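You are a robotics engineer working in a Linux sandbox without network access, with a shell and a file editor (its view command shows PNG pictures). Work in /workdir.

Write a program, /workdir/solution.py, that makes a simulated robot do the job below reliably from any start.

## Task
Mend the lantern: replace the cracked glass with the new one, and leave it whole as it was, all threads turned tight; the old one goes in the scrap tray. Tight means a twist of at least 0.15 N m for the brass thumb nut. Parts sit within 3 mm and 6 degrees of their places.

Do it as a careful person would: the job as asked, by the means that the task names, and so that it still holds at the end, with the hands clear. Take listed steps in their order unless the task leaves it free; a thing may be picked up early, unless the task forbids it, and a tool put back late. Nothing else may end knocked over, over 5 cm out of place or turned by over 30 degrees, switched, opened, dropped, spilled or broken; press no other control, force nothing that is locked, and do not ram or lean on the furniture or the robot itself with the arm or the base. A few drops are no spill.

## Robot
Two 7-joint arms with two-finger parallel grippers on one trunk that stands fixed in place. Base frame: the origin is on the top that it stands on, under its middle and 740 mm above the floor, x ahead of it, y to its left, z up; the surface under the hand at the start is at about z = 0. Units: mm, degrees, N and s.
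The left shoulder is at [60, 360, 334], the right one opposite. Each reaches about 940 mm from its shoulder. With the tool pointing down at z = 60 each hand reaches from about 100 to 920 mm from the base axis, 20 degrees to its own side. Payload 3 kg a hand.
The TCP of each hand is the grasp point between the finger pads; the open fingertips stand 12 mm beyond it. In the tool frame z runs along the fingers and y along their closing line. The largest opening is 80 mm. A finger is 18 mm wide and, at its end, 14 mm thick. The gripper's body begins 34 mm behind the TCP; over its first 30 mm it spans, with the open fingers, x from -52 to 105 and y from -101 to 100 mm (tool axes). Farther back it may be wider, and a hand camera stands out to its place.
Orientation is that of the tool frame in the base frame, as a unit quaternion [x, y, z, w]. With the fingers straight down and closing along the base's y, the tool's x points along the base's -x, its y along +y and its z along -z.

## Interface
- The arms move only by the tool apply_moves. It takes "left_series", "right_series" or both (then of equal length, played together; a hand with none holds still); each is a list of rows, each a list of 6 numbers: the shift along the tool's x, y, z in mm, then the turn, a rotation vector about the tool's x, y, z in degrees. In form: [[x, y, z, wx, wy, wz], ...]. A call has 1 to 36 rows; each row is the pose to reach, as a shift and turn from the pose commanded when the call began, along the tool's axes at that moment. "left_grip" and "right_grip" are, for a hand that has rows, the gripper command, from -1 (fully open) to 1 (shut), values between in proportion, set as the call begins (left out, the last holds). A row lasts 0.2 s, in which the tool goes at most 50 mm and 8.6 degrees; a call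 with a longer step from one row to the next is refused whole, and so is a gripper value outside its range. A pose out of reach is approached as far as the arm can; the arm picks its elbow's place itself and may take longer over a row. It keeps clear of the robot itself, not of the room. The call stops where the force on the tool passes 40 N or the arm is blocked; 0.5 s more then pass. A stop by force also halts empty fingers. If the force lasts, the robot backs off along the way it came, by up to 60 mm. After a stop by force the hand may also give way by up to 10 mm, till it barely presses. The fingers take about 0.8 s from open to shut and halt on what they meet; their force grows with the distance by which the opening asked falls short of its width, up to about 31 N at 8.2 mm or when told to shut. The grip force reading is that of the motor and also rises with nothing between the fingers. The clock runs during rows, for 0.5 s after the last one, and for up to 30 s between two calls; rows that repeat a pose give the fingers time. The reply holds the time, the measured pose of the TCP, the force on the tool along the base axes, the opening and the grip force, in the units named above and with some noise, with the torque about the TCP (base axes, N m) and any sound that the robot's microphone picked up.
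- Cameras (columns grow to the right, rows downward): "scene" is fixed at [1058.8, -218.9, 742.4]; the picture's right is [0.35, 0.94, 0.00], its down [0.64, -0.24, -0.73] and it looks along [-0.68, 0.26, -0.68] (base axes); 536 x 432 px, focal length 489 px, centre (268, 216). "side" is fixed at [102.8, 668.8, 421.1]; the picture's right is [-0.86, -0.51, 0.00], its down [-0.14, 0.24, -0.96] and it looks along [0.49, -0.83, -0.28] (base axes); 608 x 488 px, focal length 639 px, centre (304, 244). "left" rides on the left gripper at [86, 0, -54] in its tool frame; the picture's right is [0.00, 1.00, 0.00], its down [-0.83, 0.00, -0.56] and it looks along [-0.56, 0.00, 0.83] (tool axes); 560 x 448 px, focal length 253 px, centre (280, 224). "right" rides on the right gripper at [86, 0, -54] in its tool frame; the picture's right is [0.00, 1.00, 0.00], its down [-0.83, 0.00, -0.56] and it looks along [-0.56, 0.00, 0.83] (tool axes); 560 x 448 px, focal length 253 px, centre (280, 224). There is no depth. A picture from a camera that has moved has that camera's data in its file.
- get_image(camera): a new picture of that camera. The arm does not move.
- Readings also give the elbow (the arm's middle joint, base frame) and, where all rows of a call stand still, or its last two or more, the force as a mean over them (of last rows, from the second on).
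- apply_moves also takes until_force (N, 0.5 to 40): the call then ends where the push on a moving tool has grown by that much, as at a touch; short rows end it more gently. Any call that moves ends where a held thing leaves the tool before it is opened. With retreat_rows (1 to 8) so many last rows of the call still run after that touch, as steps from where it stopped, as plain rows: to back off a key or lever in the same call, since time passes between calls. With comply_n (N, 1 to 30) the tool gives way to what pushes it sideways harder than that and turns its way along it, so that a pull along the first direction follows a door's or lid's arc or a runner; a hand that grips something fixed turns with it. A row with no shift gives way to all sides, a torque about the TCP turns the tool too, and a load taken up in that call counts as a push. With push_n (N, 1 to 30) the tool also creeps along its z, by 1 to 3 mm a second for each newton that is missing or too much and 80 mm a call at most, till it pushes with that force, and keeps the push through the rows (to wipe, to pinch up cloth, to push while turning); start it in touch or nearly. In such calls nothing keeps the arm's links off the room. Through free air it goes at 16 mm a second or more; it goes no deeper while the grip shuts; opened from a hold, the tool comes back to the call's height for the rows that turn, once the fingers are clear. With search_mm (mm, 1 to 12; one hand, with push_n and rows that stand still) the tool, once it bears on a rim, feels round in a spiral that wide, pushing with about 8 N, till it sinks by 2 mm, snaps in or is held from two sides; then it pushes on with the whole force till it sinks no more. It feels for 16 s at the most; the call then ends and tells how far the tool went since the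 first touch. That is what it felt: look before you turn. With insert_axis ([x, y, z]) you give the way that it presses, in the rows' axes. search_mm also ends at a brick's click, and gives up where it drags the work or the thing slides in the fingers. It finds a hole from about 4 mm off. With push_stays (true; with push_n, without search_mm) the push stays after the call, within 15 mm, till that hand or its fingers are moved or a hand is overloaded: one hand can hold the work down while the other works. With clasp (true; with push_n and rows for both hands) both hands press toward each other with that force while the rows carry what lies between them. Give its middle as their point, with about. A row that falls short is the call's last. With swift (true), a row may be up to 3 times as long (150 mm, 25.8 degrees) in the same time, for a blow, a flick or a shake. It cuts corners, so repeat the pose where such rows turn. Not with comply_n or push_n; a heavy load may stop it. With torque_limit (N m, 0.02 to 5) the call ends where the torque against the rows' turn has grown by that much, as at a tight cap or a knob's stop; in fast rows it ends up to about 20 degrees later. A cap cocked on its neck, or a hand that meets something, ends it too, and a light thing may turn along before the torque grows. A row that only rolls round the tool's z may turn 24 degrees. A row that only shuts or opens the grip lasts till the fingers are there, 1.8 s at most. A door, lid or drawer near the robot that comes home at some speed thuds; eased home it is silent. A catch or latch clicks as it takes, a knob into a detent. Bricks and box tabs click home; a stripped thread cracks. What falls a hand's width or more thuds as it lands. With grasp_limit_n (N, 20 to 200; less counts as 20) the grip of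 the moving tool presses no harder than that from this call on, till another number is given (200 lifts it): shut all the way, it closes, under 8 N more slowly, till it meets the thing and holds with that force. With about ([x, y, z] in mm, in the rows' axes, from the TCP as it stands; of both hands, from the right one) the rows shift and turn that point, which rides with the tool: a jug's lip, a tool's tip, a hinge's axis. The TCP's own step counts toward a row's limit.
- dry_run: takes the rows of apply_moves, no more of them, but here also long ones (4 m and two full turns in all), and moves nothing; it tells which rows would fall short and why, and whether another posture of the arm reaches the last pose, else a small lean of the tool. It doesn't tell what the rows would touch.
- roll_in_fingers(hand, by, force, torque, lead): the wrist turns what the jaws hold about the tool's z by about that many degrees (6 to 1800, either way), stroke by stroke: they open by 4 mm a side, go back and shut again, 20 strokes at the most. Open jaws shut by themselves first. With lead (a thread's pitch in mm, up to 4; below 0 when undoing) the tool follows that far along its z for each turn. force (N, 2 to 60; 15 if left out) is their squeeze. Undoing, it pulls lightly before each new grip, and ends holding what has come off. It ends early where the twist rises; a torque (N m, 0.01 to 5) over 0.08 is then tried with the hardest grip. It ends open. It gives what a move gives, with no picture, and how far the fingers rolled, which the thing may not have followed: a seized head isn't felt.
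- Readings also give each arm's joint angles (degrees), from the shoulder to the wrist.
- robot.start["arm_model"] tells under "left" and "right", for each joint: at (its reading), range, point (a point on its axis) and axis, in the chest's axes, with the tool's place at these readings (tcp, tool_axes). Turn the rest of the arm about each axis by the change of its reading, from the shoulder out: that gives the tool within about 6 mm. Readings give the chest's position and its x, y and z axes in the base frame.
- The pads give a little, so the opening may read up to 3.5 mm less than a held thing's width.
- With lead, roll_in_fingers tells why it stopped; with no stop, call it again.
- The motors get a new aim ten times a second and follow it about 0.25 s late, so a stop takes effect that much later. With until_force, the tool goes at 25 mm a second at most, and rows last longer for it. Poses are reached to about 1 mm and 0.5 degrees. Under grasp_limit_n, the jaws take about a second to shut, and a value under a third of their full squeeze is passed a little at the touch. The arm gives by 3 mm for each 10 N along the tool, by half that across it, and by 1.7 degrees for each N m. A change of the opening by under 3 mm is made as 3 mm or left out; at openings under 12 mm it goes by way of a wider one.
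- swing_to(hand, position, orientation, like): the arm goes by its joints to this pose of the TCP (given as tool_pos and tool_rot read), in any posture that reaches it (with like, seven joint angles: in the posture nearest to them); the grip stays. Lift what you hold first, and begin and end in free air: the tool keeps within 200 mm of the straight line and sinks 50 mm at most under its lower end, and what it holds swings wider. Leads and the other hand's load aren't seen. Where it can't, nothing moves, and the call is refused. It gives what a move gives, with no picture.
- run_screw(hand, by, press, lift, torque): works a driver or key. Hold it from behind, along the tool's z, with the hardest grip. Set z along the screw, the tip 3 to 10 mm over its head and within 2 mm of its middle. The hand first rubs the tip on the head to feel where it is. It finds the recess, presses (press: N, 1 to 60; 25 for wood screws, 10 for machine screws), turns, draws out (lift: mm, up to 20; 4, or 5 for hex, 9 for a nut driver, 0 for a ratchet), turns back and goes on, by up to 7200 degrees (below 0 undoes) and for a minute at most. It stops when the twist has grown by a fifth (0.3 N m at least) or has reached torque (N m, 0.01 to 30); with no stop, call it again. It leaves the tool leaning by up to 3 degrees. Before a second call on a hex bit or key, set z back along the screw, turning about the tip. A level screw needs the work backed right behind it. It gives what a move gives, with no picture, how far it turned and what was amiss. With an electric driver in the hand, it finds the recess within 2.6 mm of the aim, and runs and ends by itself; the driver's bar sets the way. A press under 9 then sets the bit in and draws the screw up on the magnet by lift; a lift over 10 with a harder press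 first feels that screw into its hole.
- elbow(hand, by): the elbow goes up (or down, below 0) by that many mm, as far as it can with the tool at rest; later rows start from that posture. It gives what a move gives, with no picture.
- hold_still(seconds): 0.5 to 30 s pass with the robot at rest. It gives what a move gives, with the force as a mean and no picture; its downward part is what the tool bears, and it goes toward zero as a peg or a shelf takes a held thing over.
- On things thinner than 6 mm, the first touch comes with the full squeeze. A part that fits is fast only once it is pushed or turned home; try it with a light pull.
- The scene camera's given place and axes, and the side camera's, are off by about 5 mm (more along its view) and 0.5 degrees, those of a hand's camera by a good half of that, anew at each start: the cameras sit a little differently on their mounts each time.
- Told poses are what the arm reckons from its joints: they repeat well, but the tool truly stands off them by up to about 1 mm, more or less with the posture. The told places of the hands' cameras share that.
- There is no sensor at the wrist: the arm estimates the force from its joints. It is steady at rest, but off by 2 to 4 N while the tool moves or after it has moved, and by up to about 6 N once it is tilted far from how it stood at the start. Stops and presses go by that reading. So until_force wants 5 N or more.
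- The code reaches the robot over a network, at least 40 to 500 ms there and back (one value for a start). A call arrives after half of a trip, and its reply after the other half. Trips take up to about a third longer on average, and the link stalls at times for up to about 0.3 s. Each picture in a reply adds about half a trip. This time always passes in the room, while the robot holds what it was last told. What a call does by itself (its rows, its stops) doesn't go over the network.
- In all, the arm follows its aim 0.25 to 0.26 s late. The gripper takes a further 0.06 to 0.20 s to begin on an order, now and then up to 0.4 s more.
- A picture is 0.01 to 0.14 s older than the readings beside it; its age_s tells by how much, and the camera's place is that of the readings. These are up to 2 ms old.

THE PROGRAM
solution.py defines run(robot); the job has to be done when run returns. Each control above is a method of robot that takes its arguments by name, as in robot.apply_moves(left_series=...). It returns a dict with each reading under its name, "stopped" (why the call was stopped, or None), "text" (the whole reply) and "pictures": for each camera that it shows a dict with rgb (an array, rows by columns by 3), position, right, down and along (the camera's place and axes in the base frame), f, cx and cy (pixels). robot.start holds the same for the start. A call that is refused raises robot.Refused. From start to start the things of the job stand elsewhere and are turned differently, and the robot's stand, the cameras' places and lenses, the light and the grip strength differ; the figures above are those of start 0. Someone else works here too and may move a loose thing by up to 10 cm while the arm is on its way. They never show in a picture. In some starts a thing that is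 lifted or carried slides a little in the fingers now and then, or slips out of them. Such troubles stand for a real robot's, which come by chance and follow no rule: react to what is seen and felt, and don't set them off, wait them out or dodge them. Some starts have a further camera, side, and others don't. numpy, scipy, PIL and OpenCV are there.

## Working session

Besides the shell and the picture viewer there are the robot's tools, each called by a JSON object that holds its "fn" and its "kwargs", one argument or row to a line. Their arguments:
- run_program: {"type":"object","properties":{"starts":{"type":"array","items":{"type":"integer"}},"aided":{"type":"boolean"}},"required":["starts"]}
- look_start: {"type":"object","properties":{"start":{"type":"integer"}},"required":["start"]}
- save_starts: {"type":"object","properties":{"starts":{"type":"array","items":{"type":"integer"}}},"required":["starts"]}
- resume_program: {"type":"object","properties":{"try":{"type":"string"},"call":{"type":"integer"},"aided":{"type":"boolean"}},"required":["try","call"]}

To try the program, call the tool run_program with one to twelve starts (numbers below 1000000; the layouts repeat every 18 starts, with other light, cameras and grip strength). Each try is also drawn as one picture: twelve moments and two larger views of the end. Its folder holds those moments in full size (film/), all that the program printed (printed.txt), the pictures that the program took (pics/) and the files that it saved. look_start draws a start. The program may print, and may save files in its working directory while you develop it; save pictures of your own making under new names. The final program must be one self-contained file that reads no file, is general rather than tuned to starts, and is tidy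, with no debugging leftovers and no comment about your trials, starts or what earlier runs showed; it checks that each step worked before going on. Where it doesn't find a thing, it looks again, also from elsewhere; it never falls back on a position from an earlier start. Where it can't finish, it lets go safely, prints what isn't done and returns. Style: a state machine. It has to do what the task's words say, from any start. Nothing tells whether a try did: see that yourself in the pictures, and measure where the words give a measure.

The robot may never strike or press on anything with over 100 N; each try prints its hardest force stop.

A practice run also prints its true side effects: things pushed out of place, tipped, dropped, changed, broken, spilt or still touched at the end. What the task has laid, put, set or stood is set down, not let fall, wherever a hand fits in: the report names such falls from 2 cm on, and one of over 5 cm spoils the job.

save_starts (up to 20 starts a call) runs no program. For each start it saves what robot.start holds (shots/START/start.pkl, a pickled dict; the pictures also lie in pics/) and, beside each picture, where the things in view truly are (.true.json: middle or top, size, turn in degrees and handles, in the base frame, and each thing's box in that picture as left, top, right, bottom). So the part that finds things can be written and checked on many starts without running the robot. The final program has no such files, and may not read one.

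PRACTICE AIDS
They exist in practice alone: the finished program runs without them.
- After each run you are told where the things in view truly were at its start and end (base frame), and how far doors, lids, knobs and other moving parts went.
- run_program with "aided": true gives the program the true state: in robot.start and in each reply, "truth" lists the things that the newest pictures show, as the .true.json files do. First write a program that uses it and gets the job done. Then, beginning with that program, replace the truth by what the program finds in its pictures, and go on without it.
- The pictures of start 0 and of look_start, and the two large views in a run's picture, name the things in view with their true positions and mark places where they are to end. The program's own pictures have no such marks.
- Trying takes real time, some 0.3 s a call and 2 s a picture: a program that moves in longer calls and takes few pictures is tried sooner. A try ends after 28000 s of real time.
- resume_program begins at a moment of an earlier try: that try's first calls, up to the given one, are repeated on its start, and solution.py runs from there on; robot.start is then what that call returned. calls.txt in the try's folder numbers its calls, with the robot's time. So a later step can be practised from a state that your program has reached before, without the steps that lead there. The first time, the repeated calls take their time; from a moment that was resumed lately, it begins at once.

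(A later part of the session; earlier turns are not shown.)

```bash
cd /workdir; cat dev/p4_place.py
```

```text
# ---------------------------------------------------------------------------------- the parts

class Where(Enum):
    """On the table a part stands upright; astray it lies anyhow, or on something."""
    LANTERN, HAND, TABLE, TRAY, ASTRAY, LOST = range(6)


class Part:
    """A loose part.  tiers are its radii up to given heights over its body; grip is the TCP's height over its underside.

    held is its pose in the tool's frame, and span its width between the pads.  It is askew when it needs
    a new grip before it can be fitted.
    """

    def __init__(self, name, shape, body, tiers, seat, grip, width, opening):
        self.name, self.shape, self.body, self.seat = name, shape, body, np.array(seat, float)
        tiers = [(body.radius, z) for z in np.linspace(0, body.height, 2 + int(body.height / 35))] + tiers
        self.discs = np.array([(0, 0, z, radius) for radius, z in tiers])
        self.radius, self.height = body.radius, tiers[-1][1]
        self.grip, self.width, self.span, self.opening = grip, width, width, opening
        self.where, self.pose, self.held, self.askew, self.tight = Where.LANTERN, None, None, False, False

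    def fits(self, opening):
        return abs(opening - self.span) < 4.5

    def lose(self, place):
        self.where, self.pose, self.span = Where.LOST, Pose.upright(at_height(place, 0)), self.width

    def middle(self, pose):
        return pose(self.body.height / 2 * UP)

    def flipped(self, pose):
        """The pose with the body in the same place, but the other way up."""
        return pose.backed(-self.body.height).turned((180, 0, 0))

    def blocks(self, pose):
        lows, highs = lowered(pose, self.discs), lowered(pose, self.discs * (1, 1, 1, -1))
        return [post(low, low[3], high[2], lows[:, 2].min()) for low, high in zip(lows, highs)]

    def clouds(self, pose):
        return [pose(np.r_[ring(radius + 2, -1, 16), ring(radius + 2, top + 1, 16)]) for _, _, top, radius in self.discs]


def make_nut(end):
    return Part("nut", NUT, NUT_BODY, [], (end * ROD_OFFSET, 0, NUT_SEAT), 15.0, 23.5, 44.0)


def make_roof():
    tiers = [(35.0, 7.0), (28.0, 11.5), (21.0, 16.0), (CHIMNEY_R, CHIMNEY_TOP), (10.0, ROOF_H)]
    return Part("roof", ROOF, ROOF_BODY, tiers, (0, 0, COLLAR_TOP), 38.0, 27.7, 60.0)


def make_glass(name, body):
    return Part(name, GLASS, body, [], (0, 0, FOOT_H), 97.0, 55.0, 80.0)


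# ---------------------------------------------------------------------------------- the workplace

class Workplace:
    """The robot and what it knows of the table: where things are, how to see them and how to get there."""

    def __init__(self, robot):
        self.robot, self.readings = robot, dict(robot.start)
        self.arms = [Arm(robot, self.readings, side) for side in ("right", "left")]
        self.fixed = {name: Camera() for name in ("scene", "side") if name in robot.start["pictures"]}
        self.main = self.arms[0]
        self.nuts, self.roof = [make_nut(1), make_nut(-1)], make_roof()
        self.old, self.new = make_glass("cracked glass", OLD_BODY), make_glass("new glass", NEW_BODY)
        self.new.where = Where.LOST
        self.parts = self.nuts + [self.roof, self.old, self.new]
        self.lantern = self.tray = self.leaflet = self.table = None

    def other(self, arm):
        return self.arms[1 - self.arms.index(arm)]

    def seat_of(self, part):
        return Pose.upright(self.lantern(part.seat), self.lantern.yaw)

    def pose_of(self, part):
        return self.seat_of(part) if part.where is Where.LANTERN else part.pose

    def blocks(self, without=()):
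        """All that a hand must keep clear of.  without names parts, "lantern" or "tray"."""
        blocks = [post((0, 0), 60.0, 135.0)] + [post(arm.shoulder, 85.0, 100.0) for arm in self.arms]
        if self.leaflet:
            blocks.append(Block(self.leaflet, LEAFLET_SIZE[0] / 2, LEAFLET_SIZE[1] / 2, 12.0, 10.0, LEAFLET_SIZE[2]))
        if self.tray and "tray" not in without:
            corners = self.tray(np.array([(-1, -1, 0), (1, -1, 0), (1, 1, 0), (-1, 1, 0)]) * (*TRAY_SIZE, 0) / 2)
            blocks += [wall(corners[i - 1], corners[i], 5.0, TRAY_H) for i in range(4)]
        if self.lantern and "lantern" not in without:
            blocks += [post(self.lantern.place, radius, top)
                       for radius, top in ((FOOT_R, FOOT_H), (SEAT_R, SEAT_TOP), (CANDLE_R, CANDLE_TOP))]
            blocks += [post(self.lantern(nut.seat), radius, top)
                       for nut in self.nuts for radius, top in ((COLLAR_R, COLLAR_TOP), (ROD_R, ROD_TOP))]
        for part in self.parts:
            inside = part.where is Where.LANTERN and ("lantern" in without or not self.lantern)
            if part not in without and not inside and part.where not in (Where.HAND, Where.LOST):
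                blocks += part.blocks(self.pose_of(part))
        return blocks

    def free_spots(self, part, arms, blocks):
        """Places on bare table where a part can stand, in range of the given arms: the best first, well apart.

        Good places are near the lantern, roomy, far from the table's edge and off the ways that the glasses go.
        """
        places = grid(self.lantern.place, 540.0, 12.0)
        places = places[self.table.bare(places[:, None] + ring(part.radius + 8, 0, 12)).all(-1) & (places[:, 0] > 60)]
        for arm in self.arms:
            distance = length(places - at_height(arm.shoulder, 0))
            places = places[(distance > 320) & (distance < 715) if arm in arms else distance > 270]
        discs, to_edge = level_discs(places, part.radius), self.table.edge_distance(places) - part.radius
        ends = [self.tray] + [self.new.pose] * (self.new.where is Where.TABLE)
        ways = [wall(self.lantern.place, at_height(end.place, 0), GLASS_R, 1.0) for end in ends]
        cost = (length(places - self.lantern.place) - 1.5 * to_edge.clip(0, 100) - 1.5 * to_edge.clip(0, 60)
                + 60 * (lift_needed(discs, ways, 14.0) > 0) + sum(45 * (lift_needed(discs, blocks, room) > 0) for room in (30, 50)))
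        fine = (to_edge > 25) & (lift_needed(discs, blocks, 14.0) < 0)
        spots = []
        for place in places[fine][np.argsort(cost[fine])]:
            if len(spots) < 40 and all(length(place - spot) > 40 for spot in spots):
                spots.append(place)
        return spots

    # ------------------------------------------------------------------ getting there

    def arms_for(self, *places):
        """Both arms: first the one that serves the places better, the earlier ones counting more."""
        return sorted([self.main, self.other(self.main)], key=lambda arm: [not arm.serves(place) for place in places])

    def try_go(self, arm, choices, opening=None):
        """Moves to the first pose of the first choice (a list of poses) that the arm can do all of."""
        def cost(path):
            places = np.array([pose.place for pose in path])
            near_edge = (100 - self.table.edge_distance(places)).clip(0) / 25 if arm.load else 0
            return (1 + places[:, 2] / 150 + near_edge).sum()

        blocks = self.blocks()
        for poses in choices:
            path = arm.plan(poses, blocks, arm.opening if opening is None else opening, cost)
            if path:
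                arm.play(path, opening)
                return poses
        return None

    def go(self, arm, choices, opening=None):
        """As try_go, but with the other arm making room."""
        for _ in self.making_room(arm, choices[0][0].place) if choices else ():
            poses = self.try_go(arm, choices, opening)
            if poses:
                return poses
        raise Trouble(f"the {arm.side} arm finds no way")

    def making_room(self, arm, place):
        """Yields each time that the other arm has left a place to this one, in one way after another."""
        other = self.other(arm)
        if other.parked:
            yield
        for parking in other.parkings(place):
            if self.park(other, parking):
                yield

    def park(self, arm, parking):
        """Parks an arm, once the other has backed away from its shoulder.  Tells whether it had to move."""
        if arm.parked and length(arm.parked.place - parking.place) < 30:
            return False
        other = self.other(arm)
        if arm.polar(other.aim.place)[0] < 340:
            distance, toward = other.polar(other.aim.place)
            places = [other.out_at(radius, toward, other.aim.place[2]) for radius in np.arange(distance, 300, -40)]
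            poses = [Pose(place, other.aim.axes) for place in places if arm.polar(place)[0] > 340]
            self.try_go(other, [[pose.raised(max(self.lift_for(other, pose), 0.0))] for pose in poses])
        arm.park(parking)
        return True

    def lift_for(self, arm, pose):
        """How far a hand would have to rise from a pose to be well clear of everything."""
        return lift_needed(arm.discs(pose, arm.WIDE), self.blocks(), arm.MARGIN)

    def yaws_at(self, arm, place):
        """All yaws of the hand at a place, the easiest first."""
        yaws = arm.polar(place)[1] + np.arange(-180.0, 180.0, 12.0)
        return sorted(yaws, key=lambda yaw: abs(wrap(yaw - arm.aim.yaw)) + abs(arm.roll(Pose.downward(place, yaw)) + 20))

    def clear_choices(self, arm, poses, opening, distance, blocks):
        """For those poses at which the hand is clear: a pose to come from, and the pose.  The roomiest come first.

        A load comes from above, an empty hand along its fingers; either from that distance at least.
        """
        choices, everything = {22.0: [], 12.0: [], 5.0: [], 2.0: []}, self.blocks()
        for pose in filter(arm.spans, poses):
            way = [(pose.raised if arm.load else pose.backed)(by)
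                   for by in np.r_[np.linspace(0, distance, 4), distance + np.arange(20, 200, 20)]]
            discs = np.array([arm.discs(stop, opening) for stop in way])
            margins = [margin for margin in choices if (lift_needed(discs[:4], blocks, margin, under=True) < 0).all()]
            starts = np.flatnonzero(lift_needed(discs[3:], everything, 10.0) < 0)
            if margins and len(starts):
                choices[margins[0]].append([way[3 + starts[0]], pose])
        return sum(choices.values(), [])

    # ------------------------------------------------------------------ looking

    def view(self, name):
        picture = self.robot.get_image(camera=name)["pictures"][name]
        limbs = [MAST] + [limb for arm in self.arms for limb in arm.limbs(arm.side != name)]
        for arm in self.arms:
            if arm.side == name:
                load = arm.load.clouds(arm.pose * arm.load.held) if arm.load else ()
                return View(picture, arm.camera, limbs, arm.pose, arm.opening, load)
        return View(picture, self.fixed[name], limbs)

    def look_round(self, arm, centre, stands, swings):
        """Views of a place from several sides.  stands are heights and distances to stand back, the best first."""
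        views = []
        for _ in self.making_room(arm, centre):
            for swing in swings:
                yaws = arm.polar(centre)[1] + swing + np.array([0, -25, 25])
                poses = [Pose.downward(arm.kept_out(at_height(centre, z) - back * heading(yaw)), yaw)
                         for z, back in stands for yaw in yaws]
                if self.try_go(arm, [[pose] for pose in poses if self.lift_for(arm, pose) < 0], arm.WIDE):
                    views.append(self.view(arm.side))
            if len(views) > 1:
                break
        if arm.camera.wood is None:
            learn_wood(views, centre)
        return views

    def overview(self, arm, centre):
        return self.look_round(arm, centre, ((450, 120), (420, 220), (400, 0)), (0, -80, 80))

    def close_views(self, arm, centre, z):
        return self.look_round(arm, centre, ((z, 0), (z + 50, 0), (z + 50, 90), (z + 130, 130)), (70, 0, -70))

    def calibrate(self, arm, shape, pose, freedom, z, more_views=()):
        """Learns how a hand's camera sits on its mount, from views round a thing; gives the thing's pose, or None."""
        self.park(self.other(arm), self.other(arm).parkings(pose.place)[0])
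        views = self.close_views(arm, pose.place, z)
        result = fit(views + list(more_views), shape, pose, freedom, 12.0, arm.camera) if len(views) > 1 else None
        return result.pose if result and result.good else None

    def lantern_shape(self):
        heights = [nut.seat[2] if nut.where is Where.LANTERN else None for nut in self.nuts]
        return lantern_shape(self.roof.where is Where.LANTERN, heights, Where.LANTERN in (self.old.where, self.new.where))

    def refit_lantern(self, views, reach):
        """Brings the lantern's pose up to date, and tells whether the views show it."""
        result = fit(views, self.lantern_shape(), self.lantern, STANDING_TURNED)
        if not result.good:
            place = (find_lantern if self.roof.where is Where.LANTERN else find_foot)(views, self.lantern.place, reach)[0].place
            turns = [Pose.upright(place, self.lantern.yaw + swing) for swing in range(-48, 49, 6)]
            result = best_fit(views, self.lantern_shape(), turns, STANDING_TURNED, 12.0)
        if result.good:
            self.lantern = result.pose
        return result.good

    def measure_lantern(self, view):
        """Brings the lantern's pose up to date, and gives how far it was off."""
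        before = self.lantern
        if not self.refit_lantern([view], 130.0):
            raise OutOfSight("the lantern is not where it was")
        return max(length(self.lantern(nut.seat) - before(nut.seat)) for nut in self.nuts)

    def turn_about(self, nut, view):
        """How far the lantern has turned about a nut's rod; brings its pose up to date."""
        rod, shape = at_height(self.lantern(nut.seat), 0), self.lantern_shape()
        foot = shape._replace(edges=shape.edges[:1], enough=0.5)

        def swung(angle):
            return Pose.upright(rod, angle) * self.lantern.shifted(-rod)
        result = fit([view], foot, self.lantern, STANDING)
        if not result.good:
            result = best_fit([view], foot, [swung(angle) for angle in range(-80, 81, 8)], STANDING)
        if not result.good or abs(length(result.pose.place - rod) - ROD_OFFSET) > 4.0:
            raise Trouble("the lantern has moved")
        angle = float(wrap(bearing(result.pose.place - rod) - bearing(self.lantern.place - rod)))
        self.lantern = swung(angle)
        return angle

    def find_tray(self, views, centre, reach):
        """Looks for the tray, and tells whether the views show it."""
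        blocks = self.blocks(["tray", self.old])

        def allowed(places):
            return (self.table.edge_distance(places) > 0) & (lift_needed(level_discs(places, 55.0), blocks, 0.0) < 0)
        pose, score = find_tray(views, centre, reach, allowed)
        if score > 0.3:
            self.tray = pose
        return score > 0.3

    def apart_from_twin(self, part, middles):
        """Whether places are off that of the other part that looks like this one."""
        twins = [other.middle(self.pose_of(other)) for other in self.parts
                 if other is not part and other.shape is part.shape and other.where not in (Where.HAND, Where.LOST)]
        return np.all([length((middles - twin)[..., :2]) > part.radius for twin in twins], axis=0)

    def guesses(self, part, views, centre, reach, standing=False, ruled_out=()):
        """Where a part may be, going by some views: up to three poses with their scores, the best first."""
        blocks = self.blocks([part])

        def allowed(middles):
            free = lift_needed(level_discs(middles, 0.0), blocks, 0.0) < part.radius / 4
            fresh = np.all([length(middles - place) > 0.6 * part.radius + 10 for place in ruled_out], axis=0)
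            return free & fresh & self.apart_from_twin(part, middles)
        places = grid(centre, reach, part.body.step)
        places = places[self.table.edge_distance(places) > 0]
        if not views or not len(places):
            return []
        supports = lift_needed(level_discs(places, part.radius), blocks, 0.0).clip(0, ROD_TOP)
        return [found for found in find_body(views, part.body, places, supports, allowed, standing) if found[1] > 0.15][:3]

    def match(self, part, views, pose, freedom):
        """Fits a part's outline to views, from a rough pose.  A level roof's turn is told by its holes."""
        if part is not self.roof:
            return fit(views, part.shape, pose, freedom, 7.0)
        rim = fit(views, ROOF_RIM, pose, freedom, 16.0)
        if rim.pose.tilt > 12.0 or not rim.good:
            return rim
        turns = [rim.pose.turned(yaw * UP) for yaw in np.arange(0.0, 180.0, 7.5)]
        return best_fit(views, ROOF, turns, freedom[:5] + (20,), 6.0)

    def likeliest(self, part, results):
        """The pose of the best of some fits of a part, or None if none is good."""
        good = [result for result in results if result.good and self.apart_from_twin(part, part.middle(result.pose))]
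        return max(good, key=lambda result: result.support).pose if good else None

    def find_standing(self, part, views, centre, reach):
        """The pose in which views show a part standing at the centre's height, or None."""
        for guess, _ in self.guesses(part, views, centre, reach, standing=True):
            pose = self.likeliest(part, [self.match(part, views, guess.raised(centre[2]), STANDING)])
            if pose:
                return pose
        return None

    def measure(self, arm, part):
        """Brings a standing part's pose up to date from where the hand is, and gives how far it was off."""
        view, before = self.view(arm.side), self.pose_of(part)
        if part.where is Where.LANTERN:
            return self.measure_lantern(view)
        result = fit([view], part.shape, before, STANDING_TURNED if part is self.roof else STANDING, 6.0)
        pose = self.likeliest(part, [result]) or self.find_standing(part, [view], before.place, 130.0)
        if not pose:
            part.lose(before.place)
            raise Trouble(f"the {part.name} does not stand where it should")
        swing = wrap(2 * (pose.yaw - before.yaw)) / 2 if part is self.roof else 0.0
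        part.pose = Pose.upright(pose.place, before.yaw + swing)
        return length(pose.place - before.place)

    def lying_in_tray(self):
        """Poses of a glass that lies in the tray."""
        return [self.tray.turned(yaw * UP) * Pose((along - GLASS_H / 2, across, TRAY_FLOOR + GLASS_R), turn((0, 90, 0)))
                for yaw in (0, 90) for along in (-12, 0, 12) for across in range(-42, 43, 14)]

    def examine(self, arm, part, guess):
        """Takes a close look at where a part seems to be.  Gives its pose, or None."""
        middle = part.middle(guess)
        views = self.close_views(arm, middle, middle[2] + part.radius + 120)
        if len(views) < 2:
            return None
        found = self.guesses(part, views, middle, 50.0)
        poses = [guess] + [pose for pose, _ in found + self.guesses(part, views, middle, 50.0, standing=True)[:1]]
        if part in self.nuts:
            flats = [fit(views, NUT, Pose.upright(part.middle(pose)).raised(-NUT_H / 2), UPRIGHT) for pose in poses]
            return self.likeliest(part, flats) or (found[0][0] if found and found[0][1] > 0.65 else None)
        if part is not self.roof:
            poses += [Pose.tipped(middle, unit(guess.axes[:, 2] + 0.18 * lean)).backed(GLASS_H / 2) for lean in ring(1, 0, 6)]
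            poses += self.lying_in_tray() if length((middle - self.tray.place)[:2]) < 90 else []
        return self.likeliest(part, [self.match(part, views, pose, ANYHOW) for pose in poses])

    def note(self, part, pose):
        """Notes where a part has been found.  A roof that slants much is taken to lie on its back."""
        off_seat = pose.place - self.lantern(part.seat)
        ends = self.tray.inverse()(pose([np.zeros(3), part.height * UP]))
        part.where, part.pose = Where.ASTRAY, part.flipped(pose) if part is self.roof and pose.tilt > 30 else pose
        if part is self.old and (abs(ends[:, :2]) < np.array(TRAY_SIZE) / 2).all() and ends[:, 2].min() < TRAY_H:
            part.where = Where.TRAY
        elif pose.tilt < 3.0 and length(off_seat[:2]) < 4.0 and abs(off_seat[2]) < 3.0:
            part.where = Where.LANTERN
        elif pose.tilt < 3.0 and pose.place[2] < 2.5:
            part.where, part.pose = Where.TABLE, Pose.upright(at_height(pose.place, 0), pose.yaw)

    def measure_load(self, arm, view):
        """Brings the pose of what a hand holds up to date; it may have slid down and swung between the pads.

        One view hardly tells a nut that has slid down from one that has slid sideways: down is taken as likelier.
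        """
        part, view = arm.load, view.showing_load()
        freedom = (1, 6, 6, 6, 0.5, 6) if part is self.roof else (0.5 if part in self.nuts else 6, 0.5, 6, 0, 6, 0)
        slides = [Pose((0, 0, part.grip / 14 * down), turn((0, swing, 0))) for down in (0, 1, 2) for swing in range(-30, 31, 6)]
        result = fit([view], part.shape, view.tool * part.held, freedom, 5.0)
        if result.support < part.shape.enough + 0.2:
            other = best_fit([view], part.shape, [view.tool * slide * part.held for slide in slides], freedom, 5.0)
            result = other if other.support > result.support + 0.1 else result
        if result.good and part.held.tilt > 110:
            part.held = view.tool.inverse() * result.pose
        off_grip = length(part.held(part.grip * UP))
        part.askew = part.askew or not result.good or part.held.tilt < 175.5 or off_grip > 5.0
```

```bash
cd /workdir; sed -n 1,300p dev/p5_job.py
```

```text
# ---------------------------------------------------------------------------------- the job

class State(Enum):
    """The states of the job; each value names the method that does the state's work."""
    SURVEY = "survey"
    LOOK_AGAIN = "look_again"
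    SEARCH = "search"
    UNSCREW = "unscrew"
    PICK_UP = "pick_up"
    PUT_ASIDE = "put_aside"
    SCRAP = "scrap"
    SEAT_GLASS = "seat_glass"
    SEAT_ROOF = "seat_roof"
    SET_NUT = "set_nut"
    TIGHTEN = "tighten"
    INSPECT = "inspect"
    DONE = "done"


class Job(Workplace):
    """The state machine.  Each state checks its own work; the next follows from where the parts are."""
    MAX_TROUBLES, MAX_VISITS = {State.SEARCH: 3, State.INSPECT: 3}, 20
    STROKE, STROKE_OPENING, SEATING_TWIST, TIGHT_TWIST, LAST_TURN = 35, 32.0, 0.25, 0.2, 10.0
    STROKE_HEIGHT = 151.5  # any lower, and the back of the hand rubs on the chimney's ring

    def __init__(self, robot):
        super().__init__(robot)
        self.surveyed = self.in_doubt = self.inspected = False
        self.troubles, self.visits = Counter(), Counter()

    def next_state(self):
        """The state that is due, and the part that it works on."""
        if not self.surveyed:
            return State.SURVEY, None
        due = self.part_due()
        for arm in self.arms:
            part = arm.load
            if part and self.in_doubt:
                return State.PUT_ASIDE, part
            if part is self.old and arm.serves(self.tray.place) and part.held.tilt > 150:
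                return State.SCRAP, part
            if part and part is due and self.goes_in(part) and arm is self.main and not part.askew:
                return {self.new: State.SEAT_GLASS, self.roof: State.SEAT_ROOF}.get(part, State.SET_NUT), part
            if part:
                return State.PUT_ASIDE, part
        if self.in_doubt:
            return State.LOOK_AGAIN, None
        for where, state in ((Where.LOST, State.SEARCH), (Where.ASTRAY, State.PICK_UP)):
            for part in self.parts:
                if part.where is where:
                    return state, part
        if due is None:
            return (State.DONE if self.inspected else State.INSPECT), None
        if due in self.nuts and due.where is Where.LANTERN:
            return (State.TIGHTEN if self.goes_in(due) else State.UNSCREW), due
        return State.PICK_UP, due

    def goes_in(self, part):
        """Whether a part's way is into the lantern, and not out of it."""
        return part is self.new or (part is not self.old and self.new.where is Where.LANTERN)

    def parts_left(self):
        """The parts that are not yet where they belong."""
        return ([self.old] * (self.old.where is not Where.TRAY)
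                + [part for part in (self.new, self.roof) if part.where is not Where.LANTERN]
                + [nut for nut in self.nuts if not nut.tight])

    def part_due(self):
        in_the_way = [part for part in self.nuts + [self.roof] if part.where is Where.LANTERN and not self.goes_in(part)]
        return next(iter(in_the_way + self.parts_left()), None)

    def run(self):
        step = self.next_state()
        while step[0] is not State.DONE:
            if self.troubles[step] >= self.MAX_TROUBLES.get(step[0], 7) or self.visits[step] >= self.MAX_VISITS:
                return self.give_up()
            self.visits[step] += 1
            try:
                getattr(self, step[0].value)(step[1])
            except Trouble as trouble:
                print(f"{step[0].name}: {trouble}")
                self.troubles[step] += 1
                self.in_doubt = self.in_doubt or isinstance(trouble, OutOfSight)
                self.recover()
            step = self.next_state()
        print("The lantern is mended, and the cracked glass is in the tray.")

    def holder(self, part):
        return next(arm for arm in self.arms if arm.load is part)

    # ------------------------------------------------------------------ looking the job over

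    def survey(self, _):
        fixed = [self.view(name) for name in self.fixed]
        pose, score = find_lantern(fixed + [self.view(arm.side) for arm in self.arms])
        centre = pose.place if score > 0.35 else WORK_CENTRE
        self.main = self.arms_for(centre)[0]
        arm, other = self.main, self.other(self.main)
        other.aside = 50 * other.outward
        self.park(other, other.parkings(centre)[-1])
        views = self.overview(arm, centre)
        pose, score = find_lantern(views) if views else (None, 0.0)
        if score < 0.35:
            raise Trouble("the lantern is not in sight")
        for one_camera in [views] + [[view] for view in fixed]:
            learn_wood(one_camera, pose.place)
        self.lantern = Pose.upright(pose.place, find_rod_line(views, pose.place))
        self.table = TableMap(views + fixed, pose.place, [arm.shoulder, other.shoulder])
        leaflet, score = find_leaflet(views + fixed, pose, self.table)
        self.leaflet = leaflet if score > 0.2 else None
        self.lantern = self.calibrate(arm, self.lantern_shape(), self.lantern, STANDING_TURNED, 240.0, views)
        if not self.lantern:
            raise Trouble("the lantern could not be measured")
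        if not self.find_tray(views + fixed, pose.place, 450.0):
            raise Trouble("the tray is not in sight")
        self.new.pose = self.find_standing(self.new, views, pose.place, 450.0)
        self.new.where = Where.TABLE if self.new.pose else Where.LOST
        self.look_for_room(arm)
        self.surveyed = True

    def look_for_room(self, arm):
        """While little bare table is known, looks at the stretch in the arm's range of which least has been seen."""
        for _ in range(2):
            if len(self.free_spots(self.roof, [arm], self.blocks())) < 12:
                places = [arm.out_at(450.0, direction, 0.0) for direction in np.arange(-60.0, 61.0, 15.0)]
                patches = [grid(place, 120.0, 20.0) for place in places]
                unseen = [np.sum((self.table.edge_distance(patch) > 0) & ~self.table.bare(patch)
                                 & (lift_needed(level_discs(patch, 0.0), self.blocks(), 0.0) < 0)) for patch in patches]
                self.table.add(self.overview(arm, places[int(np.argmax(unseen))]))

    def look_again(self, _):
        """Looks for the lantern and the tray from higher up, and from another side each time."""
        visit = self.visits[State.LOOK_AGAIN, None]
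        views = self.overview(self.main, self.lantern.place + 50 * (visit > 1) * heading(130.0 * visit))
        if not views or not self.refit_lantern(views, 250.0):
            raise Trouble("the lantern is not in sight")
        if self.old.where is not Where.TRAY and not self.find_tray(views + [self.view("scene")], self.tray.place, 250.0):
            raise Trouble("the tray is not in sight")
        self.in_doubt = False

    def search(self, part):
        """Looks for a part in its seat and where it was last, and then farther round."""
        last = part.pose.place if part.pose else self.lantern.place
        if length((last - self.lantern(part.seat))[:2]) < 40 and part.pose:
            pose = self.examine(self.main, part, self.seat_of(part))
            if pose:
                return self.note(part, pose)
        ruled_out = []
        round_about = last + 260 * heading(np.arange(0.0, 360.0, 72.0) + 25 * self.troubles[State.SEARCH, part])
        for place in [last] + list(round_about[self.table.edge_distance(round_about) > 0]):
            for guess, _ in self.guesses(part, self.overview(self.arms_for(place)[0], place), place, 280.0, False, ruled_out):
                pose = self.examine(self.arms_for(guess.place)[0], part, guess)
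                if pose:
                    return self.note(part, pose)
                ruled_out.append(part.middle(guess))
        raise Trouble(f"the {part.name} is not in sight")

    # ------------------------------------------------------------------ picking up

    def between_rods(self, arm):
        """Yaws at which the fingers go down beside the glass and clear of the rods."""
        yaws = [self.lantern.yaw + end + swing for swing in (22, -22, 10, -10, 0) for end in (0, 180)]
        return sorted(yaws, key=lambda yaw: abs(arm.roll(Pose.downward(self.lantern.place, yaw)) + 45) > 140)

    def grasps(self, arm, part):
        """Poses of the hand in which it can take a part, in groups: the best group first."""
        pose = self.pose_of(part)
        axis = pose.axes[:, 2]
        if pose.tilt > 100:
            slope = unit(UP - axis[2] * axis)
            return [[Pose(part.middle(pose) + (ROOF_R - 12) * unit(slope + aside * np.cross(axis, slope)),
                          np.c_[np.cross(slope, side * axis), side * axis, -slope])
                     for aside in (0.0, -0.4, 0.4) for side in (1, -1)]]

        def hand(end, yaw, lean):
            place = part.middle(end) + (part.grip - NUT_H / 2) * UP if part in self.nuts else end(part.grip * UP)
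            return Pose.downward(place, yaw, lean)
        if pose.tilt > (40 if part in self.nuts else 8):
            ends = [pose] + [part.flipped(pose)] * (pose.tilt > 70)
            return [[hand(end, bearing(end.axes[:, 2]) + 90 - 90 * side, side * portion * end.tilt)
                     for end in ends for side in (1, -1)]
                    for portion in ((0, 0.22, 0.4) if part in self.nuts else (0.5, 0.3, 0.7, 0.15, 0.9))]
        if part is self.roof:
            best = sorted(pose.yaw + np.array([90.0, -90.0]), key=lambda yaw: abs(arm.roll(hand(pose, yaw, 0)) + 45))
        else:
            best = self.between_rods(arm) if part.where is Where.LANTERN else []
        others = [] if part.where is Where.LANTERN else self.yaws_at(arm, pose.place)
        leaning = [[hand(pose, yaw, lean) for yaw in others] for lean in (0, -12, -22, 20, 35, -32)]
        return [[hand(pose, yaw, 0) for yaw in best]] + leaning

    def go_for(self, arm, part):
        """Takes the open hand before a part; gives the pose at which it will grip, in the part's frame."""
        blocks = self.blocks([part, "lantern"] if part.where is Where.LANTERN else [part])
        for opening in (part.opening, part.width + 11):
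            choices = []
            for group in self.grasps(arm, part):
                tips = [lowered(pose, fingers(opening)) for pose in group]
                lifts = [np.clip(max(lift_needed(tip, blocks, 4.0), 2.5 - tip[:, 2].min()), 0, 5) for tip in tips]
                poses = [pose.raised(lift) for pose, lift in zip(group, lifts) if off_table(pose.raised(lift), opening)]
                choices += self.clear_choices(arm, poses, opening, 75.0, blocks)[:8] if len(choices) < 8 else []
            if len(choices) > 2:
                break
        return self.pose_of(part).inverse() * self.go(arm, choices, opening)[1]

    def pick_up(self, part):
        goal = self.tray if part is self.old else self.lantern
        arms = self.arms_for(self.pose_of(part).place, goal.place)
        change = self.troubles[State.PICK_UP, part] % 3 == 2 and arms[1].serves(self.pose_of(part).place)
        arm, standing = self.main if part.where is Where.LANTERN else arms[int(change)], part.where is not Where.ASTRAY
        if not arm.camera.calibrated and part.where is Where.TABLE:
            self.calibrate(arm, part.shape, part.pose, (2, 2, 0, 0, 0, 0), part.height + 110)
        for _ in range(3):
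            grasp = self.go_for(arm, part)
            if not standing or self.measure(arm, part) < 6.0:
                break
        else:
            raise Trouble(f"the {part.name} does not stay put")
        pose = self.pose_of(part) * grasp
        arm.settle(pose.backed(length(arm.aim.place - pose.place)))
        if arm.feel_to(pose, 5.0, 7.0):
            arm.move(pose.backed(75.0), 10.0)
            raise Trouble(f"the hand met something on its way to the {part.name}")
        if standing and self.measure(arm, part) > 4.0:
            raise Trouble(f"the {part.name} has moved")
        arm.settle(self.pose_of(part) * grasp)
        arm.grip(0.0)
        self.take(arm, part, self.pose_of(part))

    def out_from_under(self, arm, part):
        """The nearest pose back along the fingers at which nothing hangs over the hand."""
        poses, blocks = [arm.aim.backed(by) for by in range(0, 200, 10)], self.blocks([part])
        return next((pose for pose in poses if lift_needed(arm.discs(pose, arm.opening), blocks, 0.0) < 0), arm.aim)

    def take(self, arm, part, pose):
        """Lifts a part that lies between the shut fingers at a pose, till it is clear of what is round it."""
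        tool, was = arm.pose, part.where
        part.span = ROOF_T if pose.tilt > 100 else part.width
        if not part.fits(arm.opening):
            raise Trouble(f"the fingers missed the {part.name}")
        if part is not self.roof:
            axis = max(pose.axes[:, 2], -pose.axes[:, 2], key=lambda way: way @ tool.axes @ (0.2, 0, -1))
            across = tool.axes[:, 1] - (tool.axes[:, 1] @ axis) * axis
            pose = Pose(part.middle(pose), np.c_[np.cross(unit(across), axis), unit(across), axis]).backed(part.height / 2)
        out = self.out_from_under(arm, part) if was is not Where.LANTERN else arm.aim
        part.held, part.where, part.askew, arm.load = tool.inverse() * pose, Where.HAND, was is Where.ASTRAY, part
        rise = max(lift_needed(lowered(out * part.held, part.discs), self.blocks(), 0.0) + 11.0, 16.0)
        if arm.play(line(arm.aim, out, 5.0) + line(out, out.raised(rise), 5.0), until_force=12.0):
            arm.feel_to(tool, 3.0, 6.0)
            self.let_go(arm, was)
            raise Trouble(f"the {part.name} sticks")
        self.measure_load(arm, self.view(arm.side))

    # ------------------------------------------------------------------ setting down

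    def let_go(self, arm, where):
        """Opens the hand and draws it clear of the part."""
        part, arm.load = arm.load, None
        pose, opening = arm.pose * part.held, min(part.opening, part.span + 20)
        part.pose = Pose.upright(at_height(pose.place, TRAY_FLOOR * (where is Where.TRAY)), pose.yaw)
        part.where, part.span = where, part.width
        arm.grip(opening)
        arm.move(arm.aim.backed(part.height - part.grip + 60), 12.0)

    @staticmethod
    def holding_at(arm, place, yaw):
        """The pose of a hand with the given yaw in which its load stands at a place.

        The load is as nearly upright as the hand can hold it without touching the table.
        """
        part = arm.load
        righting = (180.0 - part.held.tilt) * unit(np.cross(part.held.axes[:, 2], -UP))
        for portion in np.linspace(1, 0, 31):
            pose = Pose.downward(np.zeros(3), yaw).turned(portion * righting)
            carried = pose * part.held
            pose = pose.shifted(place - at_height(carried.place, lowered(carried, part.discs)[:, 2].min()))
            if off_table(pose, part.span + 20):
                break
        return pose

    @staticmethod
    def underside(arm):
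        """The height of the load's lowest point."""
        carried = arm.pose * arm.load.held
        return carried.place[2] - arm.load.radius * np.sin(np.radians(max(carried.tilt - 1.5, 0.0)))

    def lower(self, arm, z, slack=5.0):
        """Lowers the load till it bears on something, and gives how far over the height z that is."""
        gap = self.underside(arm) - z
        touched = gap > slack + 4 and arm.feel(slack + 3 - gap, 3.0, 7.0)
        if not touched and not arm.feel(z - slack - self.underside(arm), 1.2, 6.0):
            return -slack
        return self.underside(arm) - z

    def set_down(self, arm, place, where):
        """Stands the load at the place that it hangs over, lets go, and sees that it stands."""
        part = arm.load
        self.measure_load(arm, self.view(arm.side))
        arm.move(self.holding_at(arm, place, arm.aim.yaw).raised(max(self.underside(arm) - place[2], 15.0)))
```

```bash
cd /workdir; sed -n 300,600p dev/p5_job.py; cat dev/p9_dev.py
```

```text
        arm.move(self.holding_at(arm, place, arm.aim.yaw).raised(max(self.underside(arm) - place[2], 15.0)))
        if not -7.0 < self.lower(arm, place[2], 7.0) < 4.0:
            self.measure_load(arm, self.view(arm.side))
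            if self.lower(arm, place[2], 18.0) <= -18.0:
                raise Trouble(f"there is nothing to stand the {part.name} on")
        self.let_go(arm, where)
        self.measure(arm, part)

    def put_aside(self, part):
        """Stands the load on a free spot: one that the other arm can work at too, if that has to take it on."""
        arm = self.holder(part)
        arms = self.arms if arm is not self.main or (part is self.old and not arm.serves(self.tray.place)) else [arm]
        blocks = self.blocks() + [post(self.tray.place, 55.0, TRAY_FLOOR + GLASS_H)]
        for_roof = self.free_spots(self.roof, arms, blocks)[:1] if self.roof.where is Where.LANTERN else []

        def clear(hand, poses):
            return [pose for pose in poses if hand.spans(pose) and lift_needed(
                np.r_[hand.discs(pose, part.opening), hand.discs(pose.backed(80), part.opening)], blocks, 20.0) < 0]
        choices = []
        spots = self.free_spots(part, arms, blocks + [post(spot, ROOF_R + 10, 5.0) for spot in for_roof])
        for place in spots[self.troubles[State.PUT_ASIDE, part]:]:
            facing = self.holding_at(arm, place, 0.0).shifted(-place)
            poses = [Pose.upright(place, yaw) * facing for yaw in self.yaws_at(arm, place)]
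            if all(len(clear(hand, poses)) > 2 for hand in arms):
                choices += [[pose.raised(25.0), pose] for pose in clear(arm, poses)[:9:4]]
            if len(choices) > 20:
                break
        self.set_down(arm, at_height((self.go(arm, choices)[1] * part.held).place, 0), Where.TABLE)

    def scrap(self, part):
        arm = self.holder(part)
        for _ in range(3):
            place = at_height(self.tray.place, TRAY_FLOOR)
            poses = [self.holding_at(arm, place, yaw) for yaw in self.yaws_at(arm, place)]
            self.go(arm, self.clear_choices(arm, poses, arm.WIDE, TRAY_H + 15, self.blocks()))
            if not self.find_tray([self.view(arm.side)], place, 130.0):
                raise OutOfSight("the tray is not where it was")
            if length(self.tray.place[:2] - place[:2]) < 15:
                return self.set_down(arm, at_height(self.tray.place, TRAY_FLOOR), Where.TRAY)
        raise Trouble("the tray does not stay put")

    # ------------------------------------------------------------------ fitting parts into the lantern

    def check_load(self, arm, view):
        self.measure_load(arm, view)
        if arm.load.askew:
            raise Trouble(f"the {arm.load.name} has slid in the fingers")

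    def seat(self, arm, yaw, over, tolerance):
        """Lowers the load onto its seat from a height over it; where it catches on a rim, feels for the way in."""
        part = arm.load
        place = self.lantern(part.seat)
        arm.settle(self.holding_at(arm, place + over * UP, yaw))
        if self.lower(arm, place[2]) > tolerance:
            arm.play([arm.aim] * 2, push_n=6.0, search_mm=3.5)
        self.measure_load(arm, self.view(arm.side))
        carried = arm.pose * part.held
        if abs(self.underside(arm) - place[2]) > tolerance or length(carried.place - place) > 5.0 or carried.tilt > 5.0:
            part.askew = True
            arm.feel(place[2] + over - self.underside(arm), 4.0, 12.0)
            raise Trouble(f"the {part.name} does not go into its place")
        self.let_go(arm, Where.LANTERN)

    def seat_glass(self, part):
        arm, over = self.main, CANDLE_TOP + 18 - FOOT_H
        poses = [self.holding_at(arm, self.lantern(part.seat), yaw) for yaw in self.between_rods(arm)]
        yaw = self.go(arm, [[pose.raised(over), pose] for pose in poses])[0].yaw
        view = self.view(arm.side)
        self.check_load(arm, view)
        if self.measure_lantern(view) > 6.0:
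            raise Trouble("the lantern has moved")
        self.seat(arm, yaw, over, 3.0)

    def seat_roof(self, part):
        arm, over = self.main, ROD_TOP + 8 - COLLAR_TOP
        poses = [self.seat_of(part).turned(end * UP) * part.held.inverse() for end in (0, 180)]
        pose = self.go(arm, [[pose.raised(over + 15), pose] for pose in poses])[0]
        end = 180.0 * (abs(wrap((pose * part.held).yaw - self.lantern.yaw)) > 90)
        collar = ROD_OFFSET * abs(heading(pose.yaw) @ heading(self.lantern.yaw))
        if self.try_go(arm, [[pose.shifted((ahead - collar) * heading(pose.yaw) + 10 * UP)] for ahead in (84, 72)]):
            if self.measure_lantern(self.view(arm.side)) > 6.0:
                raise Trouble("the lantern has moved")
            self.go(arm, [[pose]])
        self.check_load(arm, self.view(arm.side))
        self.seat(arm, (self.seat_of(part).turned(end * UP) * part.held.inverse()).yaw, over, 2.5)

    # ------------------------------------------------------------------ the nuts

    def over_rod(self, nut, yaw, rise=0.0):
        return Pose.downward(at_height(self.lantern(nut.seat), self.STROKE_HEIGHT + rise), yaw)

    def go_over_rod(self, nut, rise, opening=None):
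        """Takes the hand over a nut's rod, and gives the least and greatest yaw that it can roll to there.

        The camera stays on the outside: so the hand's body passes beside the chimney's ring.
        """
        arm, middle = self.main, float(bearing(self.lantern.place - self.lantern(nut.seat)))
        yaws = [yaw for yaw in middle + np.arange(-self.STROKE, self.STROKE + 1, 5) if arm.spans(self.over_rod(nut, yaw))]
        ranges = [(low, high) for low in yaws[::2] for high in yaws[::-2] if high - low >= 25]
        ranges.sort(key=lambda ends: ends[0] - ends[1])
        choices = [[self.over_rod(nut, *stop) for stop in ((low, rise), (low, 0), ((low + high) / 2, 0), (high, 0), (high, rise))]
                   for low, high in ranges]
        return ranges[choices.index(self.go(arm, choices, opening))]

    def roll_and_view(self, yaw):
        arm = self.main
        arm.play(arm.rolled(yaw) + arm.rolled(yaw)[-1:])
        return self.view(arm.side)

    def centre_on(self, nut, yaw):
        """Measures a nut on its rod while the open hand rolls to a yaw."""
        first = self.view(self.main.side)
        if abs(self.turn_about(nut, first)) > 8.0:
            raise Trouble("the lantern has turned")
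        result = fit([first, self.roll_and_view(yaw)], NUT, self.pose_of(nut), UPRIGHT, 6.0)
        if not result.good:
            raise Trouble("the nut is not on its rod")
        nut.seat[2] = np.clip(result.pose.place[2], NUT_SEAT, THREAD_TOP)
        shift = at_height(result.pose.place - self.lantern(nut.seat), 0)
        self.lantern = self.lantern.shifted(shift)
        if length(shift) > 5.0:
            raise Trouble("the lantern has moved")

    def reach_round(self, nut, tighten):
        """Brings the open fingers down round a nut; gives the yaws at which strokes begin and end."""
        arm = self.main
        low, high = self.go_over_rod(nut, 60.0, self.STROKE_OPENING + 6)
        if self.measure_lantern(self.view(arm.side)) > 5.0:
            low, high = self.go_over_rod(nut, 60.0)
        begin, end = (high, low) if tighten else (low, high)
        arm.settle(self.over_rod(nut, end, 25.0))
        self.centre_on(nut, begin)
        arm.settle(self.over_rod(nut, begin, 14.0))
        if arm.feel(-14.0, 3.0, 7.0):
            raise Trouble("the hand met something on its way down to the nut")
        return begin, end

    def pinch(self, nut, poses=()):
        """Shuts the fingers on a nut, and goes on through the poses."""
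        arm = self.main
        arm.play([arm.aim] + list(poses), 0.0)
        if not nut.fits(arm.opening):
            raise Trouble("the fingers missed the nut")

    def roll_back(self, begin):
        arm = self.main
        arm.play([arm.aim] + arm.rolled(begin), self.STROKE_OPENING)

    def regrip(self, nut, begin):
        """Opens, rolls back, and centres the hand on the nut again."""
        arm = self.main
        arm.grip(self.STROKE_OPENING)
        self.centre_on(nut, begin)
        arm.settle(self.over_rod(nut, begin))

    def comes_off(self):
        """Pulls lightly at the nut in the fingers: they rise only with a nut that is free."""
        arm, start = self.main, self.main.aim
        height = arm.pose.place[2]
        arm.move(start.raised(2.5))
        if arm.pose.place[2] - height > 1.4:
            return True
        arm.move(start)
        return False

    def loosen(self, nut, begin, end):
        """The first strokes, made slowly: quick ones would take the whole lantern along."""
        arm = self.main
        for _ in range(int(60 / abs(end - begin)) + 1):
            self.pinch(nut)
            arm.play(arm.rolled(end, 3.5))
            along = self.turn_about(nut, self.view(arm.side))
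            if along > 8.0:
                arm.play(arm.rolled(end - along, 3.5))
                self.turn_about(nut, self.view(arm.side))
                raise Trouble("the lantern turns along with the nut")
            self.roll_back(begin)

    def unscrew(self, nut):
        arm = self.main
        begin, end = self.reach_round(nut, tighten=False)
        self.loosen(nut, begin, end)
        for _ in range(16):
            self.pinch(nut, arm.rolled(end))
            for _ in range(int(270 / abs(end - begin))):
                self.roll_back(begin)
                self.pinch(nut, arm.rolled(end))
            grip = arm.pose
            if nut.seat[2] > THREAD_TOP - 2.0 and self.comes_off():
                return self.take(arm, nut, self.seat_of(nut).shifted(arm.pose.place - grip.place))
            self.regrip(nut, begin)
        raise Trouble("the nut does not come off")

    def set_nut(self, nut):
        arm = self.main
        nut.seat[2] = THREAD_TOP
        low, high = self.go_over_rod(nut, 60.0)
        if self.measure_lantern(self.view(arm.side)) > 5.0:
            low, high = self.go_over_rod(nut, 60.0)
        arm.settle(self.holding_at(arm, at_height(self.lantern(nut.seat), ROD_TOP + 20), low))
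        views = [self.view(arm.side), self.roll_and_view(high)]
        self.check_load(arm, views[1])
        tip = fit(views, ROD_TIP, Pose.upright(at_height(self.lantern(nut.seat), 0)), STANDING, 4.0)
        if not tip.good:
            raise Trouble("the rod's tip is not to be seen")
        self.lantern = self.lantern.shifted(at_height(tip.pose.place - self.lantern(nut.seat), 0))
        self.seat(arm, high, ROD_TOP + 3 - THREAD_TOP, 2.0)

    def screw_in(self, nut, end):
        """One stroke inward.  Where the twist rises, gives the nut a last turn, lets go, and tells the twist it bore.

        The hand backs off a little after a stop, which eases the nut: so the last turn is made without a limit.
        """
        arm = self.main
        self.pinch(nut)
        if not arm.play(arm.rolled(end, 8.0), torque_limit=self.SEATING_TWIST):
            return None
        if wrap(arm.aim.yaw - end) < self.LAST_TURN:
            return 0.0
        arm.play(arm.rolled(arm.aim.yaw - self.LAST_TURN, 2.5))
        twist = arm.reading("wrist_torque")[2]
        arm.grip(self.STROKE_OPENING)
        return twist - arm.reading("wrist_torque")[2]

    def tighten(self, nut):
        arm = self.main
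        begin, end = self.reach_round(nut, tighten=True)
        for _ in range(int(1500 / abs(end - begin))):
            twist = self.screw_in(nut, end)
            for _ in range(int(270 / abs(end - begin)) if nut.seat[2] > NUT_SEAT + 1.5 else 0):
                if twist is None:
                    self.roll_back(begin)
                    twist = self.screw_in(nut, end)
            firm = twist is not None and twist >= self.TIGHT_TWIST
            if not firm or nut.seat[2] >= NUT_SEAT + 1.0:
                self.regrip(nut, begin)
            if firm and nut.seat[2] < NUT_SEAT + 1.0:
                nut.seat[2], nut.tight = NUT_SEAT, True
                self.turn_about(nut, self.view(arm.side))
                arm.move(arm.aim.raised(70.0), 12.0)
                return
        raise Trouble("the nut does not get tight")

    # ------------------------------------------------------------------ ending

    def inspect(self, _):
        """Takes the hand up and away, and sees that the lantern is whole."""
        views = self.overview(self.main, self.lantern.place)
        if not views or not self.refit_lantern(views, 130.0):
            raise Trouble("the lantern does not look whole")
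        self.inspected = True

    def recover(self):
        """Takes stock after a trouble, and lifts the hands out of it."""
        for part in self.parts:
            if part.where is Where.ASTRAY:
                part.lose(part.middle(part.pose))
        for arm in self.arms:
            if arm.parked:
                continue
            try:
                arm.aim = arm.pose
                if not arm.load and arm.opening < 70:
                    arm.grip(arm.opening + 10)
                rise = float(np.clip(self.lift_for(arm, arm.aim), 10.0, 150.0))
                arm.feel_to(arm.aim.raised(rise) if arm.load else arm.aim.backed(rise), 5.0, 15.0)
            except Trouble as trouble:
                print(f"RECOVER: {trouble}")

    def give_up(self):
        """Sets down what the hands hold, on a free spot or else where they are, and tells what is not done."""
        for arm in self.arms:
            try:
                if arm.load:
                    self.put_aside(arm.load)
            except Trouble:
                self.recover()
            try:
                if arm.load:
                    self.lower(arm, 0.0)
                    self.let_go(arm, Where.ASTRAY)
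                if not arm.parked:
                    arm.feel(100.0, 5.0, 15.0)
            except Trouble as trouble:
                print(f"GIVE UP: {trouble}")
        left = [f"the {part.name} is not {'tight' if part in self.nuts else 'in its place'}" for part in self.parts_left()]
        print("Not done: " + ("; ".join(left) or "the last look at the lantern") + ".")


def run(robot):
    Job(robot).run()


# ===== development wrapper (never part of the final program)
import pickle, time as _time, traceback
np.set_printoptions(precision=1, suppress=True, linewidth=250)
_LOG = open('dev.txt', 'w'); _J = [None]; _N = [0]; _VIEWS = []
def log(*a):
    j = _J[0]; print(f"[{_N[0]} t{j.readings['time_s'] if j else 0}]", *a, file=_LOG, flush=True)
def truth(*names):
    t = _J[0].readings.get('truth') or []
    return ' | '.join(f"{x['name'][-9:]} {x.get('centre')} y{x.get('yaw')} t{x.get('tilt')}" for x in t if any(n in x['name'] for n in names))
class _R:
    def __init__(s, r): s.r = r; s.start = r.start; s.Refused = r.Refused; s.dry = s.drops = 0; s.rng = np.random.default_rng(int(r.start['pictures']['scene']['rgb'].sum()) if 'scene' in r.start.get('pictures', {}) else 1)
    def dropping(s, k):
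        j = _J[0]; h = 'left' if 'left_series' in k else 'right'; arm = [a for a in j.arms if a.side == h][0]; rows = k[h+'_series']
        if not arm.load or len(k) > 1 or len(rows) < 5 or s.drops >= MAXDROPS or not re.search(DROPWHAT, arm.load.name): return None
        if s.rng.random() > (DROP / 3 if arm.load.name == 'nut' else DROP) or j.lantern.place[1] > 200: return None
        n = int(s.rng.integers(1, len(rows))); s.drops += 1
        s.r.apply_moves(**{h+'_series': rows[:n]}); s.r.apply_moves(**{h+'_series': [[0.0]*6]*3, h+'_grip': 1 - (arm.load.span + 9) / 40})
        s.r.apply_moves(**{h+'_series': [[0.0]*6]*3 + [[0, 0, -25.0, 0, 0, 0]]})
        r = s.r.apply_moves(**{h+'_series': [[0.0]*6], h+'_grip': 1.0}); _N[0] += 3
        log('PRINT INJECTED DROP', arm.load.name, r[h+'_tool_pos']); r['stopped'] = 'the held thing left the tool'; return r
    def __getattr__(s, name):
        def f(**k):
            if name == 'dry_run': s.dry += 1
            try: r = s.dropping(k) if name == 'apply_moves' and DROP else None; r = r or getattr(s.r, name)(**k)
            except s.r.Refused as e:
                _N[0] += 1; log('REFUSED', name, e); raise
            _N[0] += 1
            if name == 'dry_run': s.text = r['text']
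            if name == 'get_image' and 'truth' in r: _J[0].readings['truth'] = r['truth']
            if name in ('apply_moves', 'swing_to'):
                h = k.get('hand') or ('left' if 'left_series' in k else 'right')
                P = Pose(r[h+'_tool_pos'], Rotation.from_quat(r[h+'_tool_rot']).as_matrix())
                o = {a: b for a, b in k.items() if 'series' not in a and name != 'swing_to'}
                log('   ', h[0], len(k.get(h+'_series', [])), o or '', P.place, f"y{P.yaw:.1f} tilt{180-P.tilt:.1f} F{r[h+'_contact_force']} Tz{r[h+'_wrist_torque'][2]} w{r[h+'_grip_width']} g{r[h+'_grasp_force']}", r['stopped'] or '', [l for l in r['text'].split('\n') if 'sound' in l.lower() or 'heard' in l.lower() or 'out of reach' in l] or '')
            return r
        return f
_fit = fit
def best_fit(views, shape, poses, freedom, reach=8.0):
    R = [_fit(views, shape, p, freedom, reach) for p in poses]; k = max(range(len(R)), key=lambda i: (R[i].good, R[i].support))
    log('  best_fit', k, 'of', len(R)); return fit(views, shape, poses[k], freedom, reach)
def fit(views, shape, pose, freedom, reach=8.0, camera=None):
    r = _fit(views, shape, pose, freedom, reach, camera)
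    name = [k for k, v in globals().items() if v is shape and k.isupper()] or ['LANTERN']
    log('  fit', name[0], [getattr(v, 'n', -1) for v in views], r.pose.place, f"y{r.pose.yaw:.1f} t{r.pose.tilt:.1f} d{r.pose.place-pose.place} s{r.support:.2f}", 'ok' if r.good else 'BAD', camera.mount if camera else '',
        truth({'NUT': 'nut', 'ROOF': 'roof', 'ROOF_RIM': 'roof', 'GLASS': 'glass', 'LANTERN': 'foot', 'ROD_TIP': 'foot'}.get(name[0], '?')))
    return r
_reaches = Arm.reaches
def reaches(self, poses):
    n = _reaches(self, poses)
    if n < len(poses):
        m = re.search(r'\(row \d+: (.*?);', self.robot.text); p = poses[n]
        log('   dry', self.side[0], f"{n}/{len(poses)} at {p.place.round()} y{wrap(p.yaw):.0f} roll{self.roll(p):.0f} to {poses[-1].place.round()} y{wrap(poses[-1].yaw):.0f}", m and m[1].replace('the arm would meet', ''))
    return n
Arm.reaches = reaches
_guesses = Workplace.guesses
def guesses(self, part, views, *a, **k):
    r = _guesses(self, part, views, *a, **k)
    log('  guesses', part.name, [v.n for v in views], [f"{part.middle(p)} t{p.tilt:.0f} s{v:.2f}" for p, v in r], truth(part.name.split()[-1])); return r
Workplace.guesses = guesses
_note = Workplace.note
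def note(self, part, pose):
    _note(self, part, pose); log('PRINT noted', part.name, part.where.name, part.middle(part.pose), f'tilt {part.pose.tilt:.0f} axis {bearing(part.pose.axes[:, 2]):.0f}', truth(part.name.split()[-1]))
Workplace.note = note
_view = Workplace.view
def view(self, name):
    v = _view(self, name); v.n = len(_VIEWS)
    _VIEWS.append(dict(n=v.n, call=_N[0], cam=name, jpg=cv2.imencode('.png', v.rgb.astype('u1'))[1], told=(v.told.place, v.told.axes), f=v.focal, c=v.centre, mount=v.camera.mount.copy(), wood=v.camera.wood, limbs=v.limbs,
                       tool=v.tool and (v.tool.place, v.tool.axes), opening=v.opening, load=v.load, truth=self.readings.get('truth'), state=getattr(self, 'now', None)))
    return v
Workplace.view = view
_next = Job.next_state
def next_state(self):
    s, p = _next(self); self.now = (s.name, p and p.name)
    log('STATE', s.name, p and p.name, 'dry', self.robot.dry, f'real {_time.time()-self.t0:.0f} cpu {_time.process_time():.0f}')
    snap = {k: v for k, v in self.__dict__.items() if k not in ('robot', 'readings')}
    try:
        for a in self.arms: a.robot = a.readings = None
        _SNAPS[_N[0]] = _dump(snap)
    finally:
        for a in self.arms: a.robot, a.readings = self.robot, self.readings
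    if STOP_AT and s.name == STOP_AT: return State.DONE, None
    return s, p
Job.next_state = next_state
_SNAPS = {}
_screw = Job.screw_in
def screw_in(self, *a):
    t = _screw(self, *a)
    if t is not None: log('TWIST', round(float(t), 2))
    return t
Job.screw_in = screw_in
def _dump(o):
    import io
    class P(pickle.Pickler):
        def persistent_id(s, x):
            for k, v in globals().items():
                if v is x and (isinstance(x, (type, Shape, Body)) or callable(x)) and getattr(x, '__module__', __name__) == __name__ and not k.startswith('_'): return k
    b = io.BytesIO(); P(b).dump(o); return b.getvalue()
def _load(b):
    import io
    class U(pickle.Unpickler):
        def persistent_load(s, k): return globals()[k]
    return U(io.BytesIO(b)).load()
_print = print
def print(*a, **k):
    if 'file' not in k: log('PRINT', *a)
    _print(*a, **k)
def run(robot):
    r = _R(robot)
    if RESUME:
        _N[0] = RESUME[0]; j = Job.__new__(Job); j.__dict__.update(_load(RESUME[1]))
        j.robot, j.readings = r, dict(robot.start)
        for a in j.arms: a.robot, a.readings = r, j.readings
    else: j = Job(r)
    j.t0 = _time.time(); _J[0] = j
    try:
        if 'experiment' in globals(): experiment(j)
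        else: j.run()
    except Exception:
        log(traceback.format_exc()); _print(traceback.format_exc()[-600:])
    finally:
        pickle.dump(_VIEWS, open('views.pkl', 'wb')); pickle.dump(_SNAPS, open('snaps.pkl', 'wb'))
```

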